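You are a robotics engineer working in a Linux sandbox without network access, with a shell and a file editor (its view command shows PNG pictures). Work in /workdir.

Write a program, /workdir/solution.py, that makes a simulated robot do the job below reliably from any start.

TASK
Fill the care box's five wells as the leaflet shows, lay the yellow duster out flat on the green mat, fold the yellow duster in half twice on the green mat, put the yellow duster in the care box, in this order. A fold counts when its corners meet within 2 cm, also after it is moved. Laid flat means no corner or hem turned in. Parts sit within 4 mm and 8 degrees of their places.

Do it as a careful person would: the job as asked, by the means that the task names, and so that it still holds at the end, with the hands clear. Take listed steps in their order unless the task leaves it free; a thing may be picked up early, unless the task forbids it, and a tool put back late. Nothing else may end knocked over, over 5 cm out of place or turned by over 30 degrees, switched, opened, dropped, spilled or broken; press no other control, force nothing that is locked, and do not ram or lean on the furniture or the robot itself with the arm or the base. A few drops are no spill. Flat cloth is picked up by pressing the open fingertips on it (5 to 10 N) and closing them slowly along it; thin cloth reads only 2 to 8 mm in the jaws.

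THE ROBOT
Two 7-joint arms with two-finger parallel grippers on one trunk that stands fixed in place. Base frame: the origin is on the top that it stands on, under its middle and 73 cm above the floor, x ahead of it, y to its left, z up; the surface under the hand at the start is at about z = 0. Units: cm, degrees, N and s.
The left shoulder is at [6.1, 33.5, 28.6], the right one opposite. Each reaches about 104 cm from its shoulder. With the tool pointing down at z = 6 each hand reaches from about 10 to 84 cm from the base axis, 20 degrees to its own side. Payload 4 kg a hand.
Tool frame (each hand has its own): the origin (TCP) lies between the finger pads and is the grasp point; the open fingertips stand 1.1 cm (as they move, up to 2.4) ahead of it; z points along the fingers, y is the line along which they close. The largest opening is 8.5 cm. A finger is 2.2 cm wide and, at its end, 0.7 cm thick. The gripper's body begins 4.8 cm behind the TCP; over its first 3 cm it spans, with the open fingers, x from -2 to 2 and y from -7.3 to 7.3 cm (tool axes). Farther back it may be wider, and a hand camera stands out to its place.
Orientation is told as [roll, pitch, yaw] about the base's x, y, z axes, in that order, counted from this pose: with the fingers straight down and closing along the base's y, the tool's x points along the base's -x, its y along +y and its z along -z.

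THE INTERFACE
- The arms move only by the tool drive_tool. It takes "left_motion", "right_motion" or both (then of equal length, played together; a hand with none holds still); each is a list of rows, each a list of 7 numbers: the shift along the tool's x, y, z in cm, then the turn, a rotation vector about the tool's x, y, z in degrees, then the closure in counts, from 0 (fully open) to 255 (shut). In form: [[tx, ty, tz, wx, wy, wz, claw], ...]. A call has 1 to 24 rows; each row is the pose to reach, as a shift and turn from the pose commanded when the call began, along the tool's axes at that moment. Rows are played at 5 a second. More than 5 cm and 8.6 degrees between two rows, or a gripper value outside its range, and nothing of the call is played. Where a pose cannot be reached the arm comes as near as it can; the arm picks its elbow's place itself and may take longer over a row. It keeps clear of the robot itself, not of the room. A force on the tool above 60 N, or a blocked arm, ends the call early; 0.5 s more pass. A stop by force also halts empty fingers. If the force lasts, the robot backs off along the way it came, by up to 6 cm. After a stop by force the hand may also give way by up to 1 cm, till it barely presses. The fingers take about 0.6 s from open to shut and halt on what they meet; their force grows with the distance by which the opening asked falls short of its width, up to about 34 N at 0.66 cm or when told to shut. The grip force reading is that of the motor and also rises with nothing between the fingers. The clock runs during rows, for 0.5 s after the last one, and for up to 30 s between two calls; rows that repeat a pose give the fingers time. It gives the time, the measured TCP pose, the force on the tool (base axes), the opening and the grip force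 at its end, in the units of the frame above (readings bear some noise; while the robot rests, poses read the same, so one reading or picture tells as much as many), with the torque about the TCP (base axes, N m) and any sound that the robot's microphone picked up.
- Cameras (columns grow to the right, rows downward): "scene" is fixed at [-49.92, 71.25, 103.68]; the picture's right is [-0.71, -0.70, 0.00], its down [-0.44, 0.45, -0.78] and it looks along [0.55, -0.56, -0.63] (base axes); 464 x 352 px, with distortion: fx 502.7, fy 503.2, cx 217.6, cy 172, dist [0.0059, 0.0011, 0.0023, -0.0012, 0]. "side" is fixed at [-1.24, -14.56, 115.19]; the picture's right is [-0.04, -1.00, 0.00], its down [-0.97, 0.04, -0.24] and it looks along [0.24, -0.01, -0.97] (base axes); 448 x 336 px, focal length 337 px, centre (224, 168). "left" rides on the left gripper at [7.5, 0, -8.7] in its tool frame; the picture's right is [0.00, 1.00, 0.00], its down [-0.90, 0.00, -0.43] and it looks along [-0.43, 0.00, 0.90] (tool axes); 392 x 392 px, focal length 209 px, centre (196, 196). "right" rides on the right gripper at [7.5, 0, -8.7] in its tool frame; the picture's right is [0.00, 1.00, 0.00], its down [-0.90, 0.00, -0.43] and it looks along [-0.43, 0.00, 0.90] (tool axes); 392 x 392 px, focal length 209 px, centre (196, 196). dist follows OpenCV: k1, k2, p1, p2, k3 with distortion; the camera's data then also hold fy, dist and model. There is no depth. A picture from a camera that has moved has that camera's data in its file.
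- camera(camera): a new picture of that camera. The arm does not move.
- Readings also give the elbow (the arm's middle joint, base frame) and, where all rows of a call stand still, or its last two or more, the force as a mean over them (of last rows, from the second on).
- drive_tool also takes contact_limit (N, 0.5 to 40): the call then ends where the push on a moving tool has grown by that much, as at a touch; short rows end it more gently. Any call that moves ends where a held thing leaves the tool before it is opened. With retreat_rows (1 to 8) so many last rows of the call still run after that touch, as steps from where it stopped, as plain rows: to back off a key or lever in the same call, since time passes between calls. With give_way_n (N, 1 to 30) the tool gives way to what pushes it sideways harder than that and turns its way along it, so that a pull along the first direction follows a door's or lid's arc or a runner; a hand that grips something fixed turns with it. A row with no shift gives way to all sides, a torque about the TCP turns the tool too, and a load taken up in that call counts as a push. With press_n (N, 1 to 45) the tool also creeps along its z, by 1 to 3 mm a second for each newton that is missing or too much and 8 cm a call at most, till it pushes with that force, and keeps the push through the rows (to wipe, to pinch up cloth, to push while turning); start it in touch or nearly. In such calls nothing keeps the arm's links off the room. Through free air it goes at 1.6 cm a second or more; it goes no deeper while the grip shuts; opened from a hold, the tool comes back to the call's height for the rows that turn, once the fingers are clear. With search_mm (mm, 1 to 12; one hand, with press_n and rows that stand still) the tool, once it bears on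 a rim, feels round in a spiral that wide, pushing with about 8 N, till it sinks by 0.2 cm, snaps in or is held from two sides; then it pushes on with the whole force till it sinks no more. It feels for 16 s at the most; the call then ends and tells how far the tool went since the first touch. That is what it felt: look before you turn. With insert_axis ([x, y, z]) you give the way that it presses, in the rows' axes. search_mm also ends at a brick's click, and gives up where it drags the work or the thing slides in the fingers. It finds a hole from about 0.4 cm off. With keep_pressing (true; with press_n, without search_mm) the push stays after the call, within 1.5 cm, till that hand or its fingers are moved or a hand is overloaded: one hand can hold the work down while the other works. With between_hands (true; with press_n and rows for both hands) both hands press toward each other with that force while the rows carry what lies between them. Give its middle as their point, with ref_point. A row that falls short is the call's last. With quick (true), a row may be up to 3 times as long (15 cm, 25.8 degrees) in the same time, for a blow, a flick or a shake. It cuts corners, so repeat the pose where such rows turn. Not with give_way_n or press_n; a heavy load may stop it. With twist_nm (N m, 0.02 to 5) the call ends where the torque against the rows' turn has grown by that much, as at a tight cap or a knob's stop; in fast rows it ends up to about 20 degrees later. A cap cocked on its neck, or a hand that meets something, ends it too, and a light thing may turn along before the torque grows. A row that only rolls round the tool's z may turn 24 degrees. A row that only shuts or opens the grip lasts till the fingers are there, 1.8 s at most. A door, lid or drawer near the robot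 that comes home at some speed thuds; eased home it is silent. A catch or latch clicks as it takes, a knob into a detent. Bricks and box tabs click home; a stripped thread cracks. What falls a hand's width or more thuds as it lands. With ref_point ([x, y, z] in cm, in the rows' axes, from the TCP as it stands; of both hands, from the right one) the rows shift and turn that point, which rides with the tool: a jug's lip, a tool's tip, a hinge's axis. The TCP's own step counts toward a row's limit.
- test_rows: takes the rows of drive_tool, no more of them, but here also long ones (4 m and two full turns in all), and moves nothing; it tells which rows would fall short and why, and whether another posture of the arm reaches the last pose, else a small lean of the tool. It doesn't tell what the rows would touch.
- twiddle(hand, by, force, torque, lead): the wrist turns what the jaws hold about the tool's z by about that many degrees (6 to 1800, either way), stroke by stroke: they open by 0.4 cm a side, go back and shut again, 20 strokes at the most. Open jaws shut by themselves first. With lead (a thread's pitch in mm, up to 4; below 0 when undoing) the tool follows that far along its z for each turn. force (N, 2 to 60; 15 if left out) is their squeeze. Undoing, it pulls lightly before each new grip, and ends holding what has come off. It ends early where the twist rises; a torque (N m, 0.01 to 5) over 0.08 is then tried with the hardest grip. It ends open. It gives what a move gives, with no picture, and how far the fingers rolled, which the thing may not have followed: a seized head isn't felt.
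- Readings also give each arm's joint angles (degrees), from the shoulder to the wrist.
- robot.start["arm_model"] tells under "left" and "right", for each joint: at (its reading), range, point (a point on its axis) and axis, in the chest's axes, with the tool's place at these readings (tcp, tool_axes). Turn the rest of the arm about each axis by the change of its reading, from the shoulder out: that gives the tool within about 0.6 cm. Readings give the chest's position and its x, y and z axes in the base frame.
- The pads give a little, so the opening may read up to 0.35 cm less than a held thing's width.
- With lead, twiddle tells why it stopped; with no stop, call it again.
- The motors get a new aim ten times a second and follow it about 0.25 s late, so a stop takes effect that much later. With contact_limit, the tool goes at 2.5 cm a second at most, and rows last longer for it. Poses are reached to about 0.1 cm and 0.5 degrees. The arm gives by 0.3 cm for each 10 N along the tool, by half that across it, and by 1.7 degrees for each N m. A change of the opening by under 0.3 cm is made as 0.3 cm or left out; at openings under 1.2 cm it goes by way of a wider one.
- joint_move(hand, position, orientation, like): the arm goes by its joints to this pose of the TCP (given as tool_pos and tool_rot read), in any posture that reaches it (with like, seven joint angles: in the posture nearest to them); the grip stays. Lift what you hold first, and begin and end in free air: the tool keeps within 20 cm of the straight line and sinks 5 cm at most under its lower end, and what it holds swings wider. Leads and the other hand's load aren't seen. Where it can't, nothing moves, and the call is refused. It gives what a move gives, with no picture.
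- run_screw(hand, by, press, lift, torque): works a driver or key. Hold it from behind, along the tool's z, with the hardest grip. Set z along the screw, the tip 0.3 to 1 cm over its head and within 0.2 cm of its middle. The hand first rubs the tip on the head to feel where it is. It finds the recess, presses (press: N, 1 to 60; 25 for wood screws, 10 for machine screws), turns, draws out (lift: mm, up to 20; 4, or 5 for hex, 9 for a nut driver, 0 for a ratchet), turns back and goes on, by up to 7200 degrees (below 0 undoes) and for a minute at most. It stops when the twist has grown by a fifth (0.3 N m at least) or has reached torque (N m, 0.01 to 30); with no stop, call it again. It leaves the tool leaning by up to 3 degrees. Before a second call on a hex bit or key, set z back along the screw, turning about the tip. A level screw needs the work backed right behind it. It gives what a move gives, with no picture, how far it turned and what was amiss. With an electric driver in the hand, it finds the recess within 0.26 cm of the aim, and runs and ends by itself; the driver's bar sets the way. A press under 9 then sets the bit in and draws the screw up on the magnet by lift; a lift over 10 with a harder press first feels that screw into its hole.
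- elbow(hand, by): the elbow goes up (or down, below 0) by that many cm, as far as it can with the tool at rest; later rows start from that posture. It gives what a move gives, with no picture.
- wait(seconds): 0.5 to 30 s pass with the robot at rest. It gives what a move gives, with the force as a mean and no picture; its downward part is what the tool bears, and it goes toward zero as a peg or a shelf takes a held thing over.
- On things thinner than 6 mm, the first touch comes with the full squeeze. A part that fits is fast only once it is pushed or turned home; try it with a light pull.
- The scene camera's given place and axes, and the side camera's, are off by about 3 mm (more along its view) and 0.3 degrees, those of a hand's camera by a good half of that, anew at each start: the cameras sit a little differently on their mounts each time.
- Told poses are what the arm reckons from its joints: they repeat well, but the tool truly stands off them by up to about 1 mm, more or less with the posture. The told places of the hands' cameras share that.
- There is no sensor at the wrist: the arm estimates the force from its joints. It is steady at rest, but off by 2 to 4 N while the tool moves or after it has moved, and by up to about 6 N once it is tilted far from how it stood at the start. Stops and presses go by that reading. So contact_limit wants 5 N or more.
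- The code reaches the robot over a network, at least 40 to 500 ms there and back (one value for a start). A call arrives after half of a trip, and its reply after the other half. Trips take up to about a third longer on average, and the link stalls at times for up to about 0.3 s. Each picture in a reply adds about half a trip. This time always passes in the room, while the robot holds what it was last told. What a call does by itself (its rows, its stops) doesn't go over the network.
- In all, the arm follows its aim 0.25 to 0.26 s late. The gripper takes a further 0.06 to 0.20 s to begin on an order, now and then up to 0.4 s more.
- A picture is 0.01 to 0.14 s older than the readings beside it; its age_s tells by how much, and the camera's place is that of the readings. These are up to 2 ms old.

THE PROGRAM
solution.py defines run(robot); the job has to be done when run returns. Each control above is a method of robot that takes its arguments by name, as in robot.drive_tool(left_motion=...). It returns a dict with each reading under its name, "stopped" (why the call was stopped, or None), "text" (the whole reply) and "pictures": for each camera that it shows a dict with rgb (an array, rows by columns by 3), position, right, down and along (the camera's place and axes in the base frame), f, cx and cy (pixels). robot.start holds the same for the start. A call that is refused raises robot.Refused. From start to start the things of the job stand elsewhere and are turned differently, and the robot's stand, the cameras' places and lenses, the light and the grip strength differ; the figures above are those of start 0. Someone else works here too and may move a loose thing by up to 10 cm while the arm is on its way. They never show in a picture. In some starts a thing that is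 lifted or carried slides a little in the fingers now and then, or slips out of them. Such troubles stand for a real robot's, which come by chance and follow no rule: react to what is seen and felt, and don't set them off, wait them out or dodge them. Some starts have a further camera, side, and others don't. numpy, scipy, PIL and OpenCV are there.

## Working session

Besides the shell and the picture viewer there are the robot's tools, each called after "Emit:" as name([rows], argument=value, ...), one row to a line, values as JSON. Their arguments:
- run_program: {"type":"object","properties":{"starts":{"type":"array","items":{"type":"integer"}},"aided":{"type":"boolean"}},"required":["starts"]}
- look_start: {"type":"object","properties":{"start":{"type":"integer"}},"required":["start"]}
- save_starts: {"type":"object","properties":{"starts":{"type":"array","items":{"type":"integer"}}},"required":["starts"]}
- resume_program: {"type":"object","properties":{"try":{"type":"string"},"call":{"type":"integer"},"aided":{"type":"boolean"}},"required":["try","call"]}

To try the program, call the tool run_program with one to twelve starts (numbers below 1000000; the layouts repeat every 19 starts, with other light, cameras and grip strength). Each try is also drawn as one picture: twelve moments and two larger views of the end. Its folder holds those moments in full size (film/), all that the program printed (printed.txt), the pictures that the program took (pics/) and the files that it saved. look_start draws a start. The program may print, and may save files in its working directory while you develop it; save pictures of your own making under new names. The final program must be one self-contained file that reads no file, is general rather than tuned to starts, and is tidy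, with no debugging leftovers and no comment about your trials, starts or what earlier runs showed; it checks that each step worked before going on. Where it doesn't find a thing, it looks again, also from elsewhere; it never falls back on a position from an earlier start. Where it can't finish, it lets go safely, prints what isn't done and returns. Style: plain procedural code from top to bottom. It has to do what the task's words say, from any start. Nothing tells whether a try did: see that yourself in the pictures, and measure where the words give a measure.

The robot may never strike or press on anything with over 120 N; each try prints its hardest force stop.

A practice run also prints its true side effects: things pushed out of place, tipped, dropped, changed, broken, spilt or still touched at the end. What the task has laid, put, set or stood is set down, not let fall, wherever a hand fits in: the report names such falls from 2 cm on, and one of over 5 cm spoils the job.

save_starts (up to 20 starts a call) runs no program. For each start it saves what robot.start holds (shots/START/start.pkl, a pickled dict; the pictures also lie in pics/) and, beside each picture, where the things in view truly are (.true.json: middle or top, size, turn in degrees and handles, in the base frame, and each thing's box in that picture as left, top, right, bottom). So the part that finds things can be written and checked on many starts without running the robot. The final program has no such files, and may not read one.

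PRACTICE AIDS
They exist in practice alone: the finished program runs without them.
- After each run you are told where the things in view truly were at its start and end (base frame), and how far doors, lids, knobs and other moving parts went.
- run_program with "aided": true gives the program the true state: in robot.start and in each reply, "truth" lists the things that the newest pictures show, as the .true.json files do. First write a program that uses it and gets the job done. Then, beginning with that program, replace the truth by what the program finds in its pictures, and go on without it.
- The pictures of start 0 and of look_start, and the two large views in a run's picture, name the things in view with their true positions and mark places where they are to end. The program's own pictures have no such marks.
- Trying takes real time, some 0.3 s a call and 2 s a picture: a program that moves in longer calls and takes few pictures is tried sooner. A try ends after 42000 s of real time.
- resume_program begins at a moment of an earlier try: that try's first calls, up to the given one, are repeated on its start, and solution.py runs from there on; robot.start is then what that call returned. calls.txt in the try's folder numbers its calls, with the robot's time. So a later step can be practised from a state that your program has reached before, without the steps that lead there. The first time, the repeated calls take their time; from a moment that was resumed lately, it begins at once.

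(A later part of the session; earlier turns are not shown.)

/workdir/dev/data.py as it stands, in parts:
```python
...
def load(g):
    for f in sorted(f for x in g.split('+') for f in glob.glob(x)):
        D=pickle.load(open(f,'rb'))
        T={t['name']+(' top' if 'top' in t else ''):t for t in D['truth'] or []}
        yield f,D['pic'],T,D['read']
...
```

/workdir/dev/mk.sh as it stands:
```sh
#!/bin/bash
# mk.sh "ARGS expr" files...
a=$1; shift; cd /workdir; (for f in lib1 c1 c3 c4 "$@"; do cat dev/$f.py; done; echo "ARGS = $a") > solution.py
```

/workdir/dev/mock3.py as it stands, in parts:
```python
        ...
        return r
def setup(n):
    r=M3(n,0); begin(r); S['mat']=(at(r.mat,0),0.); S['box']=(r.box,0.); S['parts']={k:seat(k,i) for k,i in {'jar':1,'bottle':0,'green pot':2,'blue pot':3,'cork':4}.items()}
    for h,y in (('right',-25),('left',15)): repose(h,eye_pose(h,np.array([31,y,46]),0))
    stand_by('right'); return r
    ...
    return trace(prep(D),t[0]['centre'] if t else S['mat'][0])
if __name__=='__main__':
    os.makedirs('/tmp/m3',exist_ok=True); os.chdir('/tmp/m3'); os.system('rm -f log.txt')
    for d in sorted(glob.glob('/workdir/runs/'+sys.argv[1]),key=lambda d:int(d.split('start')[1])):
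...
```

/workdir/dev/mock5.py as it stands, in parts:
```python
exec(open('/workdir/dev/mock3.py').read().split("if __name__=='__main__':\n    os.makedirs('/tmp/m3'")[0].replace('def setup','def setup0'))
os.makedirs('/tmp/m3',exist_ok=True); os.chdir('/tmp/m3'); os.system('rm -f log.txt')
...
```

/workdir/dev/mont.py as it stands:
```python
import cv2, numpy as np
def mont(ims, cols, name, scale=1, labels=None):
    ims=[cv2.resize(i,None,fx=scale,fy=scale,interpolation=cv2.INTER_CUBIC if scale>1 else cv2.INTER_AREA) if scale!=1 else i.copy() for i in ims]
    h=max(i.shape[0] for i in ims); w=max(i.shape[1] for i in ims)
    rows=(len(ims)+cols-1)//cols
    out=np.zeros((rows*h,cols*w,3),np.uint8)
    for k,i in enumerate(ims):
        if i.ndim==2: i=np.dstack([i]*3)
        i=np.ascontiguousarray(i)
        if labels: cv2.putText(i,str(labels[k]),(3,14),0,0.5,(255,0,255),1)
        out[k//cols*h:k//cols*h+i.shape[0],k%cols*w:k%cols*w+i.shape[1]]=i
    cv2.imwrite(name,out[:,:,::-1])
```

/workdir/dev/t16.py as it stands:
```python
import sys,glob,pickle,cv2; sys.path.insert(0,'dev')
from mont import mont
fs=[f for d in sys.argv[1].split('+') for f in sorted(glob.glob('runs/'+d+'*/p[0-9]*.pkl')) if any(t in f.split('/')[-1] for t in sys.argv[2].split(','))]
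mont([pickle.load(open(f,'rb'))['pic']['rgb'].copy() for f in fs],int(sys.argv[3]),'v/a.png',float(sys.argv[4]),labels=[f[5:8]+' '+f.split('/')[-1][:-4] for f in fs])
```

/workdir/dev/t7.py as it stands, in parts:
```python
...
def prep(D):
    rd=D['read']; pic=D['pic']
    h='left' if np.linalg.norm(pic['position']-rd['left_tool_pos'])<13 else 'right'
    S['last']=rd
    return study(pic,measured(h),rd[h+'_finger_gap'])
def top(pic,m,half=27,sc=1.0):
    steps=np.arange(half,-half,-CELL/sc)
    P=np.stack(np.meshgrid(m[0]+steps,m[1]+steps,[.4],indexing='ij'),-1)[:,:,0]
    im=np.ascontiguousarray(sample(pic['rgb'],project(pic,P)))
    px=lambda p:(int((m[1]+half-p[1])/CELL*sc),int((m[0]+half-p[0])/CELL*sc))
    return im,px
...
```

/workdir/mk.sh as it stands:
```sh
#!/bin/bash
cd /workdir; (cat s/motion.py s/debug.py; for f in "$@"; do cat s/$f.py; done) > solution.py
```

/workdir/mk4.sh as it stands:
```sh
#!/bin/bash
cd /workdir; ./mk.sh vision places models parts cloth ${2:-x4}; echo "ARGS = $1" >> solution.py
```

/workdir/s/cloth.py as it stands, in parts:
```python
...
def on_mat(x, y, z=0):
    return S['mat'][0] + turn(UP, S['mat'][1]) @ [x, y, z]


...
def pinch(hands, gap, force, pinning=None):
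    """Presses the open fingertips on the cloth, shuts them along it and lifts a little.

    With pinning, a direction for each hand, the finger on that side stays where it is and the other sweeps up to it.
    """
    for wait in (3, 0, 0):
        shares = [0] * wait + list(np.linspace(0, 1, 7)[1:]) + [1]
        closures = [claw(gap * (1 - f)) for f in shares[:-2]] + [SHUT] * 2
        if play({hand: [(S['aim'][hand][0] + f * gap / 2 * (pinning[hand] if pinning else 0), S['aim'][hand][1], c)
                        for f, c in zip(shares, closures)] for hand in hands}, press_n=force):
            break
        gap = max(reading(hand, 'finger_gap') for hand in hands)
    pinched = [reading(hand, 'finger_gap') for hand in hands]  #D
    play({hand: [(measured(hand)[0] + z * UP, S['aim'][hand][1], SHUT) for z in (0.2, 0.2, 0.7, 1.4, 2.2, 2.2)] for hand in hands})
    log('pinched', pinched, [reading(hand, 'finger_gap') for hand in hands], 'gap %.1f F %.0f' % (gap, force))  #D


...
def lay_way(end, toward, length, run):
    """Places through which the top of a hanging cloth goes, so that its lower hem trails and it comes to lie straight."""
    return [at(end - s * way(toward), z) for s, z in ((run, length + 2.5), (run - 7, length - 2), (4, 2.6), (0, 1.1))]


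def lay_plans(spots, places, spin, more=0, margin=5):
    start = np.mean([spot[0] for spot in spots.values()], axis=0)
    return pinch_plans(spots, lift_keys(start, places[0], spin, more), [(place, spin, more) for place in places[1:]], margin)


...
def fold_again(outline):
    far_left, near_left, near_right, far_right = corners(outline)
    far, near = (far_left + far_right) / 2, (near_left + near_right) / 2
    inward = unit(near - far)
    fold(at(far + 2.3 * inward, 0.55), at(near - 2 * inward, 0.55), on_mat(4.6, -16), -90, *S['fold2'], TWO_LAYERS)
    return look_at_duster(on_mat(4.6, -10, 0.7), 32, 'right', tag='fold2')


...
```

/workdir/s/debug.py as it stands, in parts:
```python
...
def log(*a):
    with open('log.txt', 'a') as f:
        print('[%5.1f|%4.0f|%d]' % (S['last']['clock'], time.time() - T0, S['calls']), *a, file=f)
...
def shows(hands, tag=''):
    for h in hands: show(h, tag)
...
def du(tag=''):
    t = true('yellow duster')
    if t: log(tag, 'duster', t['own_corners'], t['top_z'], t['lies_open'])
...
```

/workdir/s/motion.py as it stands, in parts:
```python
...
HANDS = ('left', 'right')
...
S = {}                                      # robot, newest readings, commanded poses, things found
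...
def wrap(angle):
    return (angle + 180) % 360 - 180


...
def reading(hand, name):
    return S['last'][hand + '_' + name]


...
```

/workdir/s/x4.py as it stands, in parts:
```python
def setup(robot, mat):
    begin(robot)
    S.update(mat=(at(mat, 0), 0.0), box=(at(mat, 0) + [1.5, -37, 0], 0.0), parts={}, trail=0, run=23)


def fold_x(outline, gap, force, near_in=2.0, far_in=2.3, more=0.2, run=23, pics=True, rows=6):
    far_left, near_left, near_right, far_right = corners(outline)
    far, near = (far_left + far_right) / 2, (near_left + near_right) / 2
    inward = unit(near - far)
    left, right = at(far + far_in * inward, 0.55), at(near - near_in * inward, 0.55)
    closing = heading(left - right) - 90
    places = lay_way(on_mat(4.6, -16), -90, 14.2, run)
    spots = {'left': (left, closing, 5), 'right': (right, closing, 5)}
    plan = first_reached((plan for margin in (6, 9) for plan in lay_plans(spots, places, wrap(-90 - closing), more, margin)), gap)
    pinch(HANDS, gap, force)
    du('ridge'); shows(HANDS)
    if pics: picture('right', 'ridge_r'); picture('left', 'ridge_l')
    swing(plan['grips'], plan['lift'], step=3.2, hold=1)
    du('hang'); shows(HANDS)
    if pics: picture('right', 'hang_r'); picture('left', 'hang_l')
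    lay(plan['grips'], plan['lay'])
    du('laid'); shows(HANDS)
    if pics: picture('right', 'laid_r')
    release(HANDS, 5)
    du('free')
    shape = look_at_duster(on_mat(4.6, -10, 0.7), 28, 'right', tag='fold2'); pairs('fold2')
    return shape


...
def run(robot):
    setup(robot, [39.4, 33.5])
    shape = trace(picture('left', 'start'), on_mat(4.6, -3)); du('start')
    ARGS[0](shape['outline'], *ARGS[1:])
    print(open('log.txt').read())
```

Emit:
resume_program(try="025_start10", call=82, aided=true)

```text
start 10: the program ran to its end; ended at 227 s after 25 calls; force stops 0; side effects: none; picture: runs/028_start10/film.png
truly, at the start (base frame, cm): oak oil bottle middle [21.7, -25.6, 5.3], turned 153.0 degrees; beeswax jar middle [1.4, 11.4, 2.4], turned 41.0 degrees; green touch-up pot middle [10.1, 10.2, 2.8], turned 60.0 degrees; blue touch-up pot middle [6.2, -9.4, 2.8], turned -155.0 degrees; cork block middle [17.7, 5.9, 3.5], turned 155.0 degrees; yellow duster middle [37.9, 67.2, 1.8], its own corners [[43.8, 71.5, 0.1], [37.8, 66.5, 0.3], [25.7, 63.7, 0.1], [36.2, 77.9, -0.3]], 31% lying open; green mat top [39.5, 33.5, 0.2], turned -90.0 degrees; care box top [44.1, -3.5, 0.8], turned -90.0 degrees; care box middle [41.0, -3.5, 1.8], turned -90.0 degrees; care leaflet middle [65.4, -9.0, 13.3], turned -90.0 degrees
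truly, at the end (base frame, cm): oak oil bottle middle [21.7, -25.6, 5.3], turned 153.0 degrees; beeswax jar middle [1.4, 11.4, 2.4], turned 41.0 degrees; green touch-up pot middle [10.1, 10.2, 2.8], turned 60.0 degrees; blue touch-up pot middle [6.2, -9.4, 2.8], turned -155.0 degrees; cork block middle [17.7, 5.9, 3.5], turned 155.0 degrees; yellow duster middle [46.7, 23.3, 1.1], its own corners [[49.6, 36.9, 0.3], [37.5, 29.3, 0.3], [36.5, 25.0, 0.3], [49.7, 25.1, 0.3]], 35% lying open; green mat top [39.5, 33.5, 0.2], turned -90.0 degrees; care box top [44.1, -3.5, 0.8], turned -90.0 degrees; care box middle [41.0, -3.5, 1.8], turned -90.0 degrees
[191.7|   3|1] start duster [[36.8, 46.1, 0.3], [36.3, 46.5, 0.3], [35.9, 14.9, 1.0], [36.5, 14.8, 0.3]] 1.8 0.51
[191.7|   3|1] left [-0.   -0.17 -0.98]
[191.7|   3|1] right [ 0.03  0.19 -0.98]
[191.7|   3|1] GRIPS [51.18 31.43  0.81] [36.82 31.76  0.88] cost 0 spin 1 (89, 0) (89, 2)
[203.8|  94|7] pinched [0.24, 0.2] [0.2, 0.2] gap 3.3 F 10
[203.8|  94|7] ridge duster [[36.9, 46.1, 0.3], [36.4, 46.1, 0.3], [35.3, 16.3, 0.6], [36.3, 15.3, 0.3]] 3.8 0.46
[203.8|  94|7]  left [49.81, 31.4, 4.57] F [0.4, 0.2, -3.1] gap 0.2 gf 21.3 q [ 12  44  17  97 -15  51 -78]
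[203.8|  94|7]  right [38.21, 31.77, 4.8] F [-0.6, -1.6, 0.6] gap 0.2 gf 8.6 q [ 61  70 -24  38  34  71   9]
[207.4| 139|10] hang duster [[53.1, 44.8, 0.3], [37.0, 40.6, 6.9], [37.6, 36.8, 3.4], [50.2, 33.8, 0.3]] 19.5 0.2
[207.4| 139|10]  left [50.41, 40.51, 18.92] F [0.4, -1.7, -1.9] gap 0.2 gf 21.3 q [  4  40  21  76  -8  84 -72]
[207.4| 139|10]  right [37.66, 39.07, 19.1] F [0.4, -1.6, 2.2] gap 0.2 gf 8.4 q [ 53  51 -31  70  55  30 -15]
[210.9| 177|12] laid duster [[49.7, 36.8, 0.3], [37.5, 29.3, 0.3], [36.4, 25.1, 0.3], [49.4, 25.1, 0.3]] 3.6 0.33
[210.9| 177|12]  left [50.51, 17.66, 3.74] F [-0.6, -2.3, -1.0] gap 0.2 gf 21.7 q [ 24  53  16  80 -18  68 -93]
[210.9| 177|12]  right [37.57, 17.57, 3.78] F [0.3, 0.2, 1.6] gap 0.2 gf 8.5 q [ 54  54 -24  84  52  50 -13]
[214.5| 200|15] free duster [[49.6, 36.9, 0.3], [37.5, 29.3, 0.3], [36.5, 25.0, 0.3], [49.7, 25.1, 0.3]] 3.9 0.35
[220.7| 213|20] LOOK AGAIN [44.  23.5  0.7] True True
[226.9| 226|25] fold2 duster [[49.6, 36.9, 0.3], [37.5, 29.3, 0.3], [36.5, 25.0, 0.3], [49.7, 25.1, 0.3]] 3.9 0.35
[226.9| 226|25] area 337 sides, cuts [28.7 27.2 10.6 17. ] [9.1 0.1 0.7 2.1]
[226.9| 226|25] RESULT fold2 [4.4, 11.8, 12.9, 13.2, 14.3, 17.7]
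```

```bash
cd /workdir; python3 dev/t16.py 028 down,ridge,hang,laid,fold2 4 0.85
```

```text
(no output)
```

View /workdir/v/a.png

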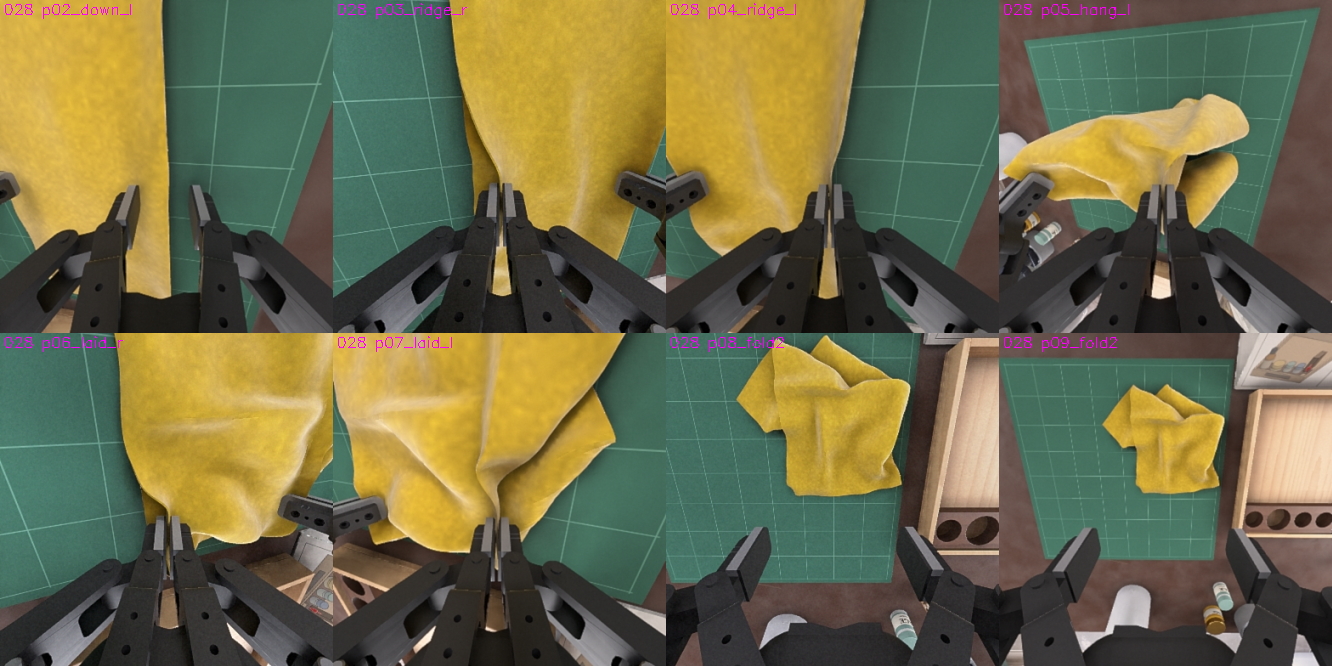

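```bash
cd /workdir; python3 - <<'E'
s=open('s/cloth.py').read()
s=s.replace('''    pinched = [reading(hand, 'finger_gap') for hand in hands]  #D
''','''    pinched = [reading(hand, 'finger_gap') for hand in hands]  #D
    if S.get('verbose'): du('shut'); log([reading(h, 'tool_rot') for h in hands], [reading(h, 'tool_pos') for h in hands])  #D
''')
open('s/cloth.py','w').write(s)
s=open('s/x4.py').read()
s=s.replace("trail=0, run=23)","trail=0, run=23, verbose=1)").replace("; shows(HANDS)","; log([reading(h, 'finger_gap') for h in HANDS], [reading(h, 'wrist_force')[0] for h in HANDS])")
s=s.replace("print(open('log.txt').read())","print(''.join(l.split(']', 1)[1] for l in open('log.txt') if 'LAG' not in l and 'free' not in l and 'area' not in l).replace('duster', '').replace(', ', ' '))")
open('s/x4.py','w').write(s)
E
./mk4.sh '(fold_x, 3.0, 18)'
```

```text
(no output)
```

Emit:
resume_program(try="025_start10", call=82, aided=true)

```text
start 10: the program ran to its end; ended at 231 s after 20 calls; force stops 0; side effects: none; picture: runs/029_start10/film.png
truly, at the start (base frame, cm): oak oil bottle middle [21.7, -25.6, 5.3], turned 153.0 degrees; beeswax jar middle [1.4, 11.4, 2.4], turned 41.0 degrees; green touch-up pot middle [10.1, 10.2, 2.8], turned 60.0 degrees; blue touch-up pot middle [6.2, -9.4, 2.8], turned -155.0 degrees; cork block middle [17.7, 5.9, 3.5], turned 155.0 degrees; yellow duster middle [37.9, 67.2, 1.8], its own corners [[43.8, 71.5, 0.1], [37.8, 66.5, 0.3], [25.7, 63.7, 0.1], [36.2, 77.9, -0.3]], 31% lying open; green mat top [39.5, 33.5, 0.2], turned -90.0 degrees; care box top [44.1, -3.5, 0.8], turned -90.0 degrees; care box middle [41.0, -3.5, 1.8], turned -90.0 degrees; care leaflet middle [65.4, -9.0, 13.3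], turned -90.0 degrees
truly, at the end (base frame, cm): oak oil bottle middle [21.7, -25.6, 5.3], turned 153.0 degrees; beeswax jar middle [1.4, 11.4, 2.4], turned 41.0 degrees; green touch-up pot middle [10.1, 10.2, 2.8], turned 60.0 degrees; blue touch-up pot middle [6.2, -9.4, 2.8], turned -155.0 degrees; cork block middle [17.7, 5.9, 3.5], turned 155.0 degrees; yellow duster middle [44.1, 24.0, 0.7], its own corners [[37.4, 32.2, 0.4], [37.0, 32.3, 0.7], [36.8, 29.3, 0.3], [37.6, 32.4, 0.3]], 26% lying open; green mat top [39.5, 33.5, 0.2], turned -90.0 degrees; care box top [44.1, -3.5, 0.8], turned -90.0 degrees; care box middle [41.0, -3.5, 1.8], turned -90.0 degrees; care leaflet middle [65.4, -9.0, 13.3], turned -90.0 degrees
 start  [[36.8 46.1 0.3] [36.3 46.5 0.3] [35.9 14.9 1.0] [36.5 14.8 0.3]] 1.8 0.51
 GRIPS [49.6  30.37  0.55] [38.04 30.63  0.7 ] cost 25 spin 1 (-1 0) (179 -8)
 shut  [[37.6 45.0 0.3] [37.3 45.3 0.3] [36.4 16.5 1.0] [37.0 16.4 0.3]] 2.0 0.46
 [[0.0 0.7 178.7] [0.4 -8.3 -1.4]] [[49.96 30.37 2.84] [38.2 30.92 2.94]]
 pinched [0.32 0.76] [0.29 0.72] gap 3.0 F 18
 ridge  [[37.4 44.8 0.3] [37.0 45.0 0.3] [36.3 16.5 1.0] [36.9 16.4 0.3]] 3.5 0.46
 [0.29 0.72] [-1.4 -0.7]
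 hang  [[37.5 39.8 2.3] [37.2 40.7 2.9] [38.1 37.6 2.8] [37.7 39.6 2.0]] 18.7 0.1
 [0.29 0.65] [-3.7 1.3]
 laid  [[37.3 32.0 0.4] [36.9 31.9 0.3] [36.8 29.0 0.3] [37.6 32.1 0.3]] 3.0 0.24
 [0.32 0.65] [-1.3 1.0]
 fold2  [[37.4 32.2 0.4] [37.0 32.3 0.7] [36.8 29.3 0.3] [37.6 32.4 0.3]] 2.8 0.26
 RESULT fold2 [0.3 0.5 0.7 3.0 3.0 3.2]
```

```bash
cd /workdir; python3 dev/t16.py 029 ridge,hang,laid,fold2 3 1
```

```text
(no output)
```

View /workdir/v/a.png

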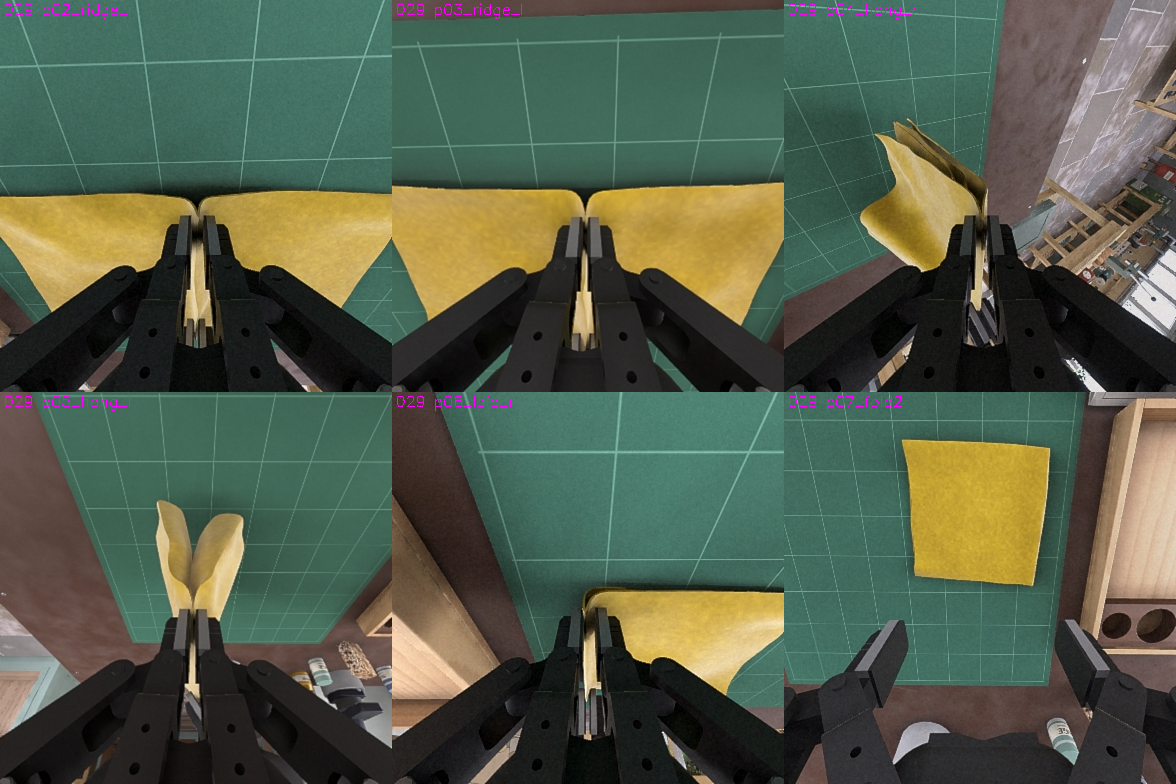

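```bash
cd /workdir; grep -h -B4 'hang duster' runs/026_start*/log.txt | grep 'LAY\|hang' | paste - - | grep 'LAY span 2[78]' | sed 's/.*LAY span \([0-9.]*\).*hang duster/\1/' | python3 -c "
import sys,ast
for l in sys.stdin:
    sp,r=l.split(' ',1); C=ast.literal_eval(r[:r.rindex(']')+1]); print(sp,sorted(c[2] for c in C),end=' | ')
"; python3 - <<'E'
s=open('/workdir/s/cloth.py').read()
s=s.replace("for s, z in ((run, length + 2.5), (run - 7, length - 2), (4, 2.6), (0, 1.1))]","for s, z in ((run, length + 2.5), (run - 1, length + 0.9), (run - 9, length - 1.5), (3.5, 2.6), (0, 1.1))]")
open('/workdir/s/cloth.py','w').write(s)
s=open('/workdir/s/x4.py').read()
s=s.replace("lay_way(on_mat(4.6, -16), -90, 14.2, run)","lay_way(on_mat(4.6, -18), -90, 14.2, run)").replace("on_mat(4.6, -10, 0.7)","on_mat(4.6, -12, 0.7)")
open('/workdir/s/x4.py','w').write(s)
E
./mk4.sh '(fold_x, 3.0, 18, 2.0, 2.3, 0.2, 28, False)'
```

```text
27.4 [3.1, 3.8, 28.7, 29.1] | 27.7 [1.6, 2.4, 30.0, 30.5] | 27.7 [3.3, 4.0, 28.6, 28.8] | 27.9 [1.5, 1.7, 30.0, 30.4] | 27.8 [3.4, 4.0, 28.6, 28.9] | 27.6 [1.8, 2.5, 28.9, 30.1] | 28.0 [2.8, 4.0, 30.1, 33.3] | 28.1 [3.7, 4.9, 29.4, 30.0] | 27.3 [3.4, 4.9, 29.4, 30.1] | 27.4 [2.9, 4.1, 30.4, 30.4] | Traceback (most recent call last):
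  File "<string>", line 4, in <module>
    sp,r=l.split(' ',1); C=ast.literal_eval(r[:r.rindex(']')+1]); print(sp,sorted(c[2] for c in C),end=' | ')
                           ~~~~~~~~~~~~~~~~^^^^^^^^^^^^^^^^^^^^^
    node_or_string = parse(node_or_string.lstrip(" \t"), mode='eval')
    return compile(source, filename, mode, flags,
                   _feature_version=feature_version, optimize=optimize)
  File "<unknown>", line 1
    hang duster [[19.6, 0.1, 2.8], [19.1, 1.5, 3.5], [18.9, 30.7, 2.7], [18.7, 30.9, 3.3]] 18.2 0.09	[ 66.5| 331|30]
         ^^^^^^
SyntaxError: invalid syntax
```

Emit:
resume_program(try="025_start10", call=82, aided=true)

```text
start 10: the program crashed; ended at 199 s after 3 calls; force stops 0; side effects: none; picture: runs/030_start10/film.png
truly, at the start (base frame, cm): oak oil bottle middle [21.7, -25.6, 5.3], turned 153.0 degrees; beeswax jar middle [1.4, 11.4, 2.4], turned 41.0 degrees; green touch-up pot middle [10.1, 10.2, 2.8], turned 60.0 degrees; blue touch-up pot middle [6.2, -9.4, 2.8], turned -155.0 degrees; cork block middle [17.7, 5.9, 3.5], turned 155.0 degrees; yellow duster middle [37.9, 67.2, 1.8], its own corners [[43.8, 71.5, 0.1], [37.8, 66.5, 0.3], [25.7, 63.7, 0.1], [36.2, 77.9, -0.3]], 31% lying open; green mat top [39.5, 33.5, 0.2], turned -90.0 degrees; care box top [44.1, -3.5, 0.8], turned -90.0 degrees; care box middle [41.0, -3.5, 1.8], turned -90.0 degrees; care leaflet middle [65.4, -9.0, 13.3], turned -90.0 degrees
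truly, at the end (base frame, cm): oak oil bottle middle [21.7, -25.6, 5.3], turned 153.0 degrees; beeswax jar middle [1.4, 11.4, 2.4], turned 41.0 degrees; green touch-up pot middle [10.1, 10.2, 2.8], turned 60.0 degrees; blue touch-up pot middle [6.2, -9.4, 2.8], turned -155.0 degrees; cork block middle [17.7, 5.9, 3.5], turned 155.0 degrees; yellow duster middle [43.7, 30.5, 0.5], its own corners [[36.8, 46.1, 0.3], [36.3, 46.5, 0.3], [35.9, 14.9, 1.0], [36.5, 14.8, 0.3]], 51% lying open; green mat top [39.5, 33.5, 0.2], turned -90.0 degrees; care box top [44.1, -3.5, 0.8], turned -90.0 degrees; care box middle [41.0, -3.5, 1.8], turned -90.0 degrees; care leaflet middle [65.4, -9.0, 13.3], turned -90.0 degrees
Traceback (most recent call last):
  File "solution.py", line 1845, in run
    ARGS[0](shape['outline'], *ARGS[1:])
    ~~~~~~~^^^^^^^^^^^^^^^^^^^^^^^^^^^^^
  File "solution.py", line 1795, in fold_x
    swing(plan['grips'], plan['lift'], step=3.2, hold=1)
          ~~~~^^^^^^^^^
TypeError: 'NoneType' object is not subscriptable
```

```bash
cd /workdir; cat > dev/mock6.py <<'E'
exec(open('/workdir/dev/mock3.py').read().split("if __name__=='__main__':\n    os.makedirs('/tmp/m3'")[0].replace('def setup','def setup0'))
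os.makedirs('/tmp/m3',exist_ok=True); os.chdir('/tmp/m3'); os.system('rm -f log.txt')
seen=set()
for n in range(19):
    r=setup0(n)
    if tuple(S['mat'][0]) in seen: continue
    seen.add(tuple(S['mat'][0])); print(n,S['mat'][0])
    for end,run_ in ((-16,23),(-18,26),(-18,28),(-18,30),(-19.5,28)):
      for x in (4.6,0):
        spots={'left':(on_mat(x+5.6,-3,.55),-90,5),'right':(on_mat(x-5.8,-3,.55),-90,5)}
        P=list(lay_plans(spots,lay_way(on_mat(x,end),-90,14.2,run_),0,.2,6))
        print('  ',end,run_,x,[(round(p['cost']),[round(wrap(g[1])) for g in p['grips'].values()]) for p in P])
E
python3 dev/mock6.py
```

```text
0 [39.5  8.5  0. ]
   -16 23 4.6 [(23, [0, -180]), (52, [0, 0]), (139, [-165, -180])]
   -16 23 0 [(21, [0, -180]), (56, [0, 0]), (138, [-165, -180])]
   -18 26 4.6 []
   -18 26 0 [(212, [15, -15])]
   -18 28 4.6 []
   -18 28 0 [(212, [15, -15])]
   -18 30 4.6 []
   -18 30 0 [(212, [15, -15])]
   -19.5 28 4.6 [(142, [-165, -180])]
   -19.5 28 0 []
1 [39.5 13.5  0. ]
   -16 23 4.6 [(21, [0, -180]), (52, [0, 0]), (140, [-165, -180])]
   -16 23 0 [(21, [0, -180]), (52, [0, 0]), (140, [-165, -180])]
   -18 26 4.6 []
   -18 26 0 []
   -18 28 4.6 []
   -18 28 0 []
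   -18 30 4.6 []
   -18 30 0 []
   -19.5 28 4.6 []
   -19.5 28 0 []
2 [39.5 23.5  0. ]
   -16 23 4.6 [(21, [0, -180]), (52, [0, 0])]
   -16 23 0 [(21, [0, -180]), (55, [0, 0]), (149, [-165, -180])]
   -18 26 4.6 []
   -18 26 0 []
   -18 28 4.6 []
   -18 28 0 []
   -18 30 4.6 []
   -18 30 0 []
   -19.5 28 4.6 []
   -19.5 28 0 []
4 [39.5 33.5  0. ]
   -16 23 4.6 [(26, [0, -180]), (60, [0, 0])]
   -16 23 0 [(26, [0, -180]), (64, [0, 0])]
   -18 26 4.6 []
   -18 26 0 []
   -18 28 4.6 []
   -18 28 0 []
   -18 30 4.6 []
   -18 30 0 []
   -19.5 28 4.6 []
   -19.5 28 0 []
9 [34.5 28.5  0. ]
   -16 23 4.6 [(22, [0, -180]), (61, [0, 0])]
   -16 23 0 [(28, [0, -180]), (65, [0, 0])]
   -18 26 4.6 []
   -18 26 0 []
   -18 28 4.6 []
   -18 28 0 []
   -18 30 4.6 []
   -18 30 0 []
   -19.5 28 4.6 []
   -19.5 28 0 []
13 [34.5 18.5  0. ]
   -16 23 4.6 [(21, [0, -180]), (51, [0, 0]), (142, [-165, -180])]
   -16 23 0 [(20, [0, -180]), (52, [0, 0]), (142, [-165, -180])]
   -18 26 4.6 []
   -18 26 0 []
   -18 28 4.6 []
   -18 28 0 []
   -18 30 4.6 []
   -18 30 0 []
   -19.5 28 4.6 []
   -19.5 28 0 []
17 [39.5 18.5  0. ]
   -16 23 4.6 [(21, [0, -180]), (51, [0, 0]), (143, [-165, -180])]
   -16 23 0 [(21, [0, -180]), (51, [0, 0]), (142, [-165, -180])]
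   -18 26 4.6 []
   -18 26 0 []
   -18 28 4.6 []
   -18 28 0 []
   -18 30 4.6 []
   -18 30 0 []
   -19.5 28 4.6 []
   -19.5 28 0 []
```

```bash
cd /workdir; sed -i 's/((-16,23),(-18,26),(-18,28),(-18,30),(-19.5,28))/((-16,27),(-16,29),(-16,31))/; s/(4.6,0):/(4.6,):/' dev/mock6.py; python3 dev/mock6.py; sed -i 's/on_mat(4.6, -18)/on_mat(4.6, -16)/; s/on_mat(4.6, -12, 0.7)/on_mat(4.6, -10, 0.7)/' s/x4.py; ./mk4.sh '(fold_x, 3.0, 18, 2.0, 2.3, 0.2, 28, False)'
```

```text
0 [39.5  8.5  0. ]
   -16 27 4.6 [(22, [0, -180]), (52, [0, 0]), (140, [-165, -180])]
   -16 29 4.6 [(22, [0, -180]), (52, [0, 0]), (141, [-165, -180])]
   -16 31 4.6 [(22, [0, -180]), (52, [0, 0]), (142, [-165, -180])]
1 [39.5 13.5  0. ]
   -16 27 4.6 [(21, [0, -180]), (52, [0, 0]), (142, [-165, -180])]
   -16 29 4.6 [(21, [0, -180]), (52, [0, 0]), (143, [-165, -180])]
   -16 31 4.6 [(21, [0, -180]), (52, [0, 0])]
2 [39.5 23.5  0. ]
   -16 27 4.6 [(21, [0, -180]), (52, [0, 0])]
   -16 29 4.6 [(21, [0, -180]), (52, [0, 0])]
   -16 31 4.6 [(21, [0, -180]), (52, [0, 0])]
4 [39.5 33.5  0. ]
   -16 27 4.6 [(26, [0, -180]), (60, [0, 0])]
   -16 29 4.6 [(35, [0, -180]), (60, [0, 0])]
   -16 31 4.6 [(44, [0, -180]), (60, [0, 0])]
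9 [34.5 28.5  0. ]
   -16 27 4.6 [(22, [0, -180]), (61, [0, 0])]
   -16 29 4.6 [(26, [0, -180]), (61, [0, 0])]
   -16 31 4.6 [(33, [0, -180]), (61, [0, 0])]
13 [34.5 18.5  0. ]
   -16 27 4.6 [(21, [0, -180]), (51, [0, 0]), (144, [-165, -180])]
   -16 29 4.6 [(21, [0, -180]), (51, [0, 0]), (145, [-165, -180])]
   -16 31 4.6 [(21, [0, -180]), (51, [0, 0])]
17 [39.5 18.5  0. ]
   -16 27 4.6 [(21, [0, -180]), (51, [0, 0])]
   -16 29 4.6 [(21, [0, -180]), (51, [0, 0])]
   -16 31 4.6 [(21, [0, -180]), (51, [0, 0])]
```

Emit:
resume_program(try="025_start10", call=82, aided=true)

```text
start 10: the program ran to its end; ended at 231 s after 15 calls; force stops 0; side effects: none; picture: runs/031_start10/film.png
truly, at the start (base frame, cm): oak oil bottle middle [21.7, -25.6, 5.3], turned 153.0 degrees; beeswax jar middle [1.4, 11.4, 2.4], turned 41.0 degrees; green touch-up pot middle [10.1, 10.2, 2.8], turned 60.0 degrees; blue touch-up pot middle [6.2, -9.4, 2.8], turned -155.0 degrees; cork block middle [17.7, 5.9, 3.5], turned 155.0 degrees; yellow duster middle [37.9, 67.2, 1.8], its own corners [[43.8, 71.5, 0.1], [37.8, 66.5, 0.3], [25.7, 63.7, 0.1], [36.2, 77.9, -0.3]], 31% lying open; green mat top [39.5, 33.5, 0.2], turned -90.0 degrees; care box top [44.1, -3.5, 0.8], turned -90.0 degrees; care box middle [41.0, -3.5, 1.8], turned -90.0 degrees; care leaflet middle [65.4, -9.0, 13.3], turned -90.0 degrees
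truly, at the end (base frame, cm): oak oil bottle middle [21.7, -25.6, 5.3], turned 153.0 degrees; beeswax jar middle [1.4, 11.4, 2.4], turned 41.0 degrees; green touch-up pot middle [10.1, 10.2, 2.8], turned 60.0 degrees; blue touch-up pot middle [6.2, -9.4, 2.8], turned -155.0 degrees; cork block middle [17.7, 5.9, 3.5], turned 155.0 degrees; yellow duster middle [44.4, 24.0, 0.8], its own corners [[37.9, 32.3, 0.4], [37.2, 32.0, 0.4], [37.5, 31.1, 0.3], [38.4, 32.2, 0.3]], 26% lying open; green mat top [39.5, 33.5, 0.2], turned -90.0 degrees; care box top [44.1, -3.5, 0.8], turned -90.0 degrees; care box middle [41.0, -3.5, 1.8], turned -90.0 degrees; care leaflet middle [65.4, -9.0, 13.3], turned -90.0 degrees
 start  [[36.8 46.1 0.3] [36.3 46.5 0.3] [35.9 14.9 1.0] [36.5 14.8 0.3]] 1.8 0.51
 GRIPS [49.6  30.38  0.55] [38.04 30.64  0.7 ] cost 32 spin 1 (-1 0) (179 -8)
 shut  [[37.5 45.1 0.3] [37.1 45.4 0.3] [36.4 16.5 1.0] [36.9 16.4 0.3]] 2.0 0.45
 [[0.0 0.6 178.6] [0.3 -8.2 -1.4]] [[49.99 30.48 2.85] [38.25 30.92 2.95]]
 pinched [0.43 0.76] [0.4 0.72] gap 3.0 F 18
 ridge  [[37.3 44.8 0.3] [36.8 45.0 0.3] [36.3 16.5 1.0] [36.9 16.4 0.3]] 3.6 0.47
 [0.4 0.72] [-1.3 1.3]
 hang  [[37.7 45.1 2.3] [36.5 46.5 3.1] [37.9 43.0 2.7] [37.9 45.0 2.1]] 18.9 0.08
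 [0.4 0.65] [-2.7 2.1]
 laid  [[37.8 32.1 0.4] [37.0 31.7 0.3] [37.5 30.9 0.3] [38.2 32.0 0.3]] 3.1 0.24
 [0.43 0.65] [-2.2 2.4]
 fold2  [[37.9 32.3 0.4] [37.2 32.0 0.4] [37.5 31.1 0.3] [38.4 32.2 0.3]] 3.1 0.26
 RESULT fold2 [0.5 0.8 1.0 1.2 1.3 1.4]
```

```bash
cd /workdir; for n in 1 2 3 4 5 8 6 7 9 13 17; do echo "$n $(grep -B3 'RESULT flat' runs/026_start$n/log.txt | grep 'duster\|area' | cut -d']' -f2- | tr '\n' ' ' | sed 's/, / /g;s/duster//') $(grep 'RESULT fold1' runs/026_start$n/log.txt | sed 's/.*fold1//' | cut -c1-11)"; done; for n in 6 7 9 13; do grep -A7 'RESULT flat' runs/026_start$n/log.txt | grep 'duster\|pinched\|GRIPS' | cut -d']' -f2- | sed 's/, / /g;s/duster//'; done; cat > dev/t17.py <<'E'
exec(open('dev/t7.py').read().split("if __name__")[0])
ims=[];lab=[]
for n in sys.argv[2].split(','):
    fs=sorted(glob.glob(f'runs/{sys.argv[1]}_start{n}/p[0-9]*.pkl'),key=lambda f:int(f.split('/p')[-1].split('_')[0]))
    for k,f in enumerate(fs):
        if 'fold1' in f:
            for g in (fs[k-1],f):
                D=pickle.load(open(g,'rb')); t=[t for t in D['truth'] if 'duster' in t['name']][0]
                im,px=top(prep(D),t['centre'],18.5,1.4)
                for c in t['own_corners']: cv2.drawMarker(im,px(c),(255,0,0),0,5)
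                ims.append(im); lab.append(n+' %d'%(100*t['lies_open']))
mont(ims,6,'v/a.png',1,labels=lab)
E
python3 dev/t17.py 026 6,7,9,13,17,2
```

```text
1  op7  [[57.4 29.1 0.3] [27.2 28.9 0.3] [26.7 -2.6 0.3] [57.9 -2.4 0.5]] 1.4 1.0  area 970 sides cuts [31.7 30.5 31.4 31.3] [0.7 0.4 0.6 0.6]   [0.2, 0.4,
2  op6  [[24.2 39.3 0.7] [20.8 8.2 0.6] [51.9 5.7 0.3] [53.9 37.3 0.3]] 1.5 0.98  area 961 sides cuts [31.8 30.4 30.5 31.5] [0.7 0.5 0.3 0.8]   [0.5, 1.0,
3  smooth6  [[54.5 37.5 0.5] [53.8 6.2 1.0] [22.2 6.2 0.3] [23.0 37.6 0.7]] 1.1 0.99  area 986 sides cuts [31.5 30.8 31.4 31.9] [0.2 0.2 0.4 0.3]   [0.8, 0.8,
4  smooth8  [[21.6 46.6 0.3] [20.2 15.6 0.3] [51.7 14.6 0.3] [52.8 46.1 0.6]] 1.0 0.99  area 971 sides cuts [31.2 30.7 31.5 31.4] [0.4 0.7 0.2 0.3]   [0.6, 0.9,
5  op8  [[25.3 18.1 0.3] [22.4 49.0 0.3] [52.0 51.4 0.3] [53.4 19.7 0.5]] 1.8 0.94  area 922 sides cuts [31.6 29.  31.6 29.4] [0.4 0.8 0.4 0.5]   [0.6, 1.0,
8  op8  [[26.9 38.0 0.3] [56.4 37.3 0.3] [56.1 7.2 0.3] [27.1 6.8 0.6]] 2.6 0.93  area 925 sides cuts [31.4 28.8 31.8 30.1] [0.4 1.2 0.6 1.1]   [0.3, 0.5,
6  op8  [[51.3 -0.5 0.3] [21.6 -1.5 0.3] [23.8 28.8 0.3] [49.2 30.8 1.7]] 2.4 0.89  area 880 sides cuts [31.8 27.4 31.  28.9] [0.6 0.9 0.2 0.6]   [2.5, 3.2,
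7  smooth8  [[55.7 26.0 0.3] [55.6 -4.3 1.5] [24.7 -6.3 0.4] [24.9 25.2 1.2]] 1.5 0.98  area 960 sides cuts [30.8 30.2 31.7 31.2] [0.4 0.3 0.3 0.4]   [2.6, 4.0,
9  smooth9  [[18.9 10.2 0.3] [50.1 12.3 0.3] [49.5 42.4 0.3] [19.1 40.2 1.2]] 1.4 0.97  area 953 sides cuts [30.8 30.3 31.3 31.2] [0.5 1.3 0.2 0.5]   [1.8, 1.9,
13  op8  [[18.5 2.4 0.3] [48.1 4.4 0.3] [48.1 34.4 0.3] [18.1 33.2 0.3]] 1.5 0.98  area 971 sides cuts [31.2 31.8 31.5 30.7] [0.9 1.7 0.5 1.7]   [0.4, 1.9,
17  smooth6  [[55.5 35.4 0.3] [24.2 34.9 0.9] [23.9 3.7 0.5] [55.1 3.9 1.6]] 1.6 1.0  area 982 sides cuts [31.4 31.  31.3 31.6] [0.2 0.4 0.3 0.2]   [1.3, 2.9,
 GRIPS [34.7  28.13  0.3 ] [36.57  0.87  0.3 ] cost 7 spin -4 (94 0) (94 0)
 pinched [0.49 0.23] [0.23 0.23] gap 4.6 F 7
 ridge  [[48.7 -0.7 0.3] [23.3 -2.5 0.3] [23.8 28.4 0.3] [46.4 30.5 1.8]] 4.4 0.77
 hang  [[27.6 -5.5 4.5] [27.6 -6.1 3.0] [27.8 24.8 1.6] [29.9 25.8 4.9]] 18.4 0.1
 laid  [[38.2 -5.5 0.4] [35.8 -6.2 0.3] [34.8 25.4 0.7] [38.0 26.2 0.3]] 2.9 0.53
 fold1  [[38.2 -5.5 0.5] [35.8 -6.2 0.3] [34.9 25.3 0.7] [38.0 26.1 0.3]] 1.8 0.56
 GRIPS [40.82 23.78  0.3 ] [40.25 -3.47  0.3 ] cost 7 spin 1 (89 0) (89 0)
 pinched [0.21 0.24] [0.21 0.24] gap 4.6 F 7
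 ridge  [[53.2 26.5 0.3] [53.6 -4.5 1.5] [26.7 -6.3 0.4] [26.1 25.0 1.4]] 3.8 0.88
 hang  [[23.2 27.2 4.6] [25.0 -3.6 2.7] [24.0 -6.2 2.9] [23.1 24.9 1.1]] 18.0 0.11
 laid  [[38.6 27.3 0.6] [37.2 -3.4 1.0] [37.1 -5.8 0.6] [35.1 25.1 1.3]] 2.5 0.5
 fold1  [[38.3 27.3 0.7] [37.3 -3.3 1.0] [37.2 -5.8 0.5] [35.0 25.1 1.1]] 2.6 0.51
 GRIPS [33.77 40.06  0.3 ] [34.62 13.01  0.3 ] cost 5 spin -2 (92 0) (92 0)
 pinched [0.24 0.24] [0.24 0.24] gap 4.6 F 7
 ridge  [[21.1 10.2 0.3] [48.4 11.8 0.3] [47.4 42.9 0.3] [20.7 40.3 1.2]] 4.0 0.87
 hang  [[22.9 9.9 2.7] [22.7 11.5 3.1] [23.4 41.6 2.5] [22.4 40.1 2.9]] 18.1 0.09
 laid  [[31.7 9.8 0.7] [32.9 11.0 1.3] [31.9 41.7 0.3] [32.0 40.1 1.3]] 2.7 0.47
 fold1  [[31.7 9.9 0.7] [32.9 11.1 1.3] [31.9 41.7 0.3] [31.9 40.1 1.3]] 1.7 0.5
 GRIPS [32.85 32.05  0.45] [33.57  4.69  0.3 ] cost 19 spin -2 (92 8) (92 0)
 pinched [0.24 0.24] [0.24 0.24] gap 4.6 F 7
 ridge  [[20.2 2.5 0.3] [46.4 4.5 0.3] [46.2 34.5 0.3] [19.8 33.4 0.3]] 3.9 0.87
 hang  [[19.6 0.1 2.8] [19.1 1.5 3.5] [18.9 30.7 2.7] [18.7 30.9 3.3]] 18.2 0.09
 laid  [[32.2 0.1 1.1] [33.3 1.5 1.8] [32.1 31.2 0.3] [31.9 30.8 0.3]] 2.6 0.48
 fold1  [[32.2 0.1 1.2] [33.3 1.5 1.9] [32.2 31.2 0.3] [31.9 30.9 0.3]] 2.2 0.5
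```

View /workdir/v/a.png

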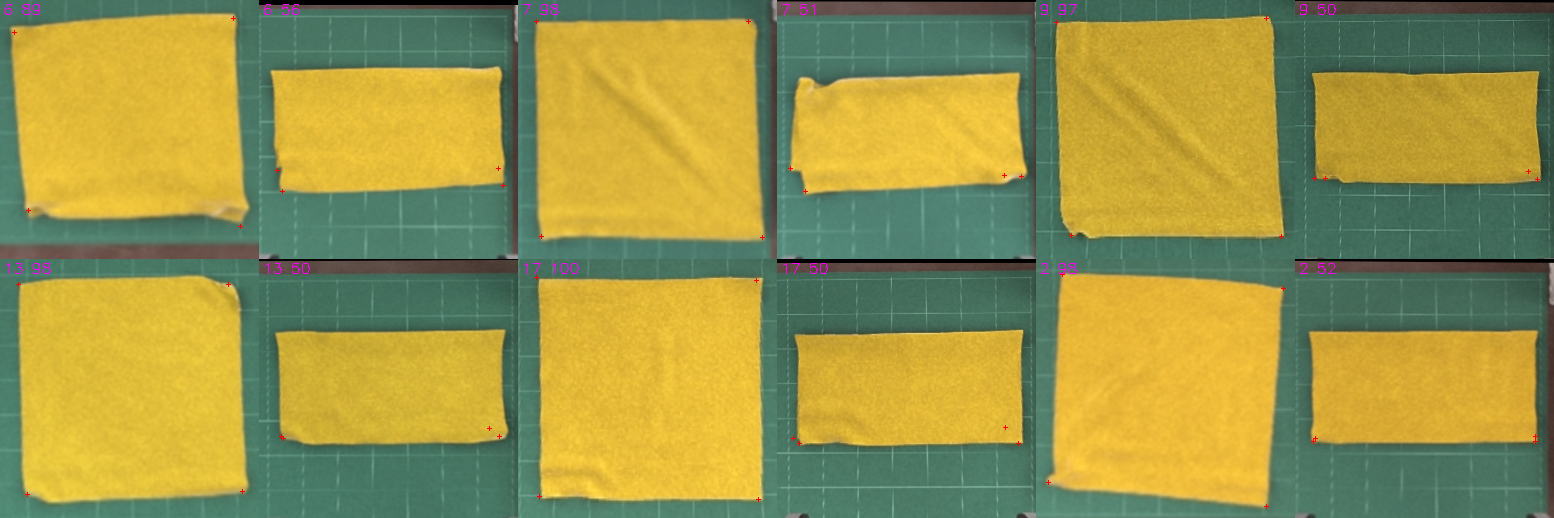

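```bash
cd /workdir; cat > dev/t18.py <<'E'
import sys,glob,re,ast,numpy as np
for d in sorted(glob.glob('runs/'+sys.argv[1]+'_start*'),key=lambda d:int(d.split('start')[1])):
    out=[];held=''
    for l in open(d+'/log.txt'):
        m=re.search(r'\] (\w+) duster (\[\[.*\]\]) ([\d.]+) ([\d.]+)',l)
        if not m: continue
        C=np.array(ast.literal_eval(m[2]))
        if m[1]=='hang': held=''.join(str(k) for k in range(4) if C[k,2]>22)
        if m[1][:2] in('op','sm') and float(m[4])>.88:
            dg=np.linalg.norm(C[0]-C[2])-np.linalg.norm(C[1]-C[3])
            out.append('%s%d[%s]%+.1f'%('S' if m[1][0]=='s' else 'h'+held+':',100*float(m[4]),' '.join('%d'%round(10*z) for z in C[:,2]),dg))
    print(d.split('start')[1],*out)
E
python3 dev/t18.py 026
```

```text
0
1 h12:98[3 3 3 12]+1.3 S100[3 3 3 8]+0.3 h03:100[3 3 3 5]+0.3 S100[3 3 3 5]+0.4 h12:98[3 5 3 5]+0.9 h03:91[5 3 3 3]+0.8 h12:100[4 3 3 6]+0.7 h03:100[3 3 3 5]+0.3
2 h23:98[13 4 3 6]-0.4 S100[13 5 3 3]-0.5 h01:98[7 4 3 3]+0.7 S100[7 6 3 3]+0.0 h01:98[7 6 3 3]-0.5
3 h01:94[6 20 3 5]+2.3 h23:97[8 17 3 4]+2.2 S99[5 10 3 7]+1.0
4 h23:96[3 3 3 3]+0.6 S100[3 3 3 6]-0.5 h01:91[3 3 3 6]-0.2 h23:96[5 3 3 3]+1.5 h01:100[3 3 3 8]-0.2 S99[3 3 3 6]-0.7
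5 h23:93[3 4 5 3]+1.3 S97[3 3 11 3]+0.6 h23:92[3 3 3 3]+1.2 h01:98[3 4 7 3]+0.5 S97[3 3 8 3]+1.1 h23:92[3 3 3 4]+2.0 h01:94[3 3 3 5]+0.0
6 h01:98[3 6 3 9]-0.6 S99[3 6 3 7]-0.4 h23:97[3 5 3 24]+0.6 S100[3 4 3 12]-0.4 h12:97[3 3 3 16]+0.9 h03:96[4 3 3 18]+0.3 h12:90[3 3 9 18]+0.2 h03:98[4 3 10 18]-0.2 h12:89[3 3 3 17]-2.3
7 h23:95[3 14 3 12]+1.7 S97[3 14 4 15]+2.4 h01:95[3 17 4 21]+1.9 S98[3 15 4 12]+2.2
8 h03:95[3 11 3 6]+0.6 S98[3 6 3 5]-0.2 h12:97[3 5 3 5]-0.1 S99[3 8 3 4]+0.3 h03:99[5 9 3 6]+0.8 h12:92[3 3 3 4]+0.9 h03:91[3 5 3 3]+0.6 h12:93[3 3 3 6]+0.1
9 h12:95[3 3 3 5]+1.8 S97[3 3 3 5]+3.2 h03:97[3 3 3 12]+2.2 S97[3 3 3 12]+2.7
13 h23:96[3 12 3 15]+0.0 S99[3 6 3 7]+0.3 h01:98[3 3 3 8]+0.7 S100[3 3 3 10]+0.5 h23:96[3 3 3 5]+0.5 h01:96[3 3 3 5]+1.7 h23:91[3 3 3 4]-0.2 h01:96[3 3 3 3]+2.0 h03:98[3 3 3 3]+2.0
17 h03:96[3 14 5 30]+4.0 S100[3 9 5 16]+1.0
```

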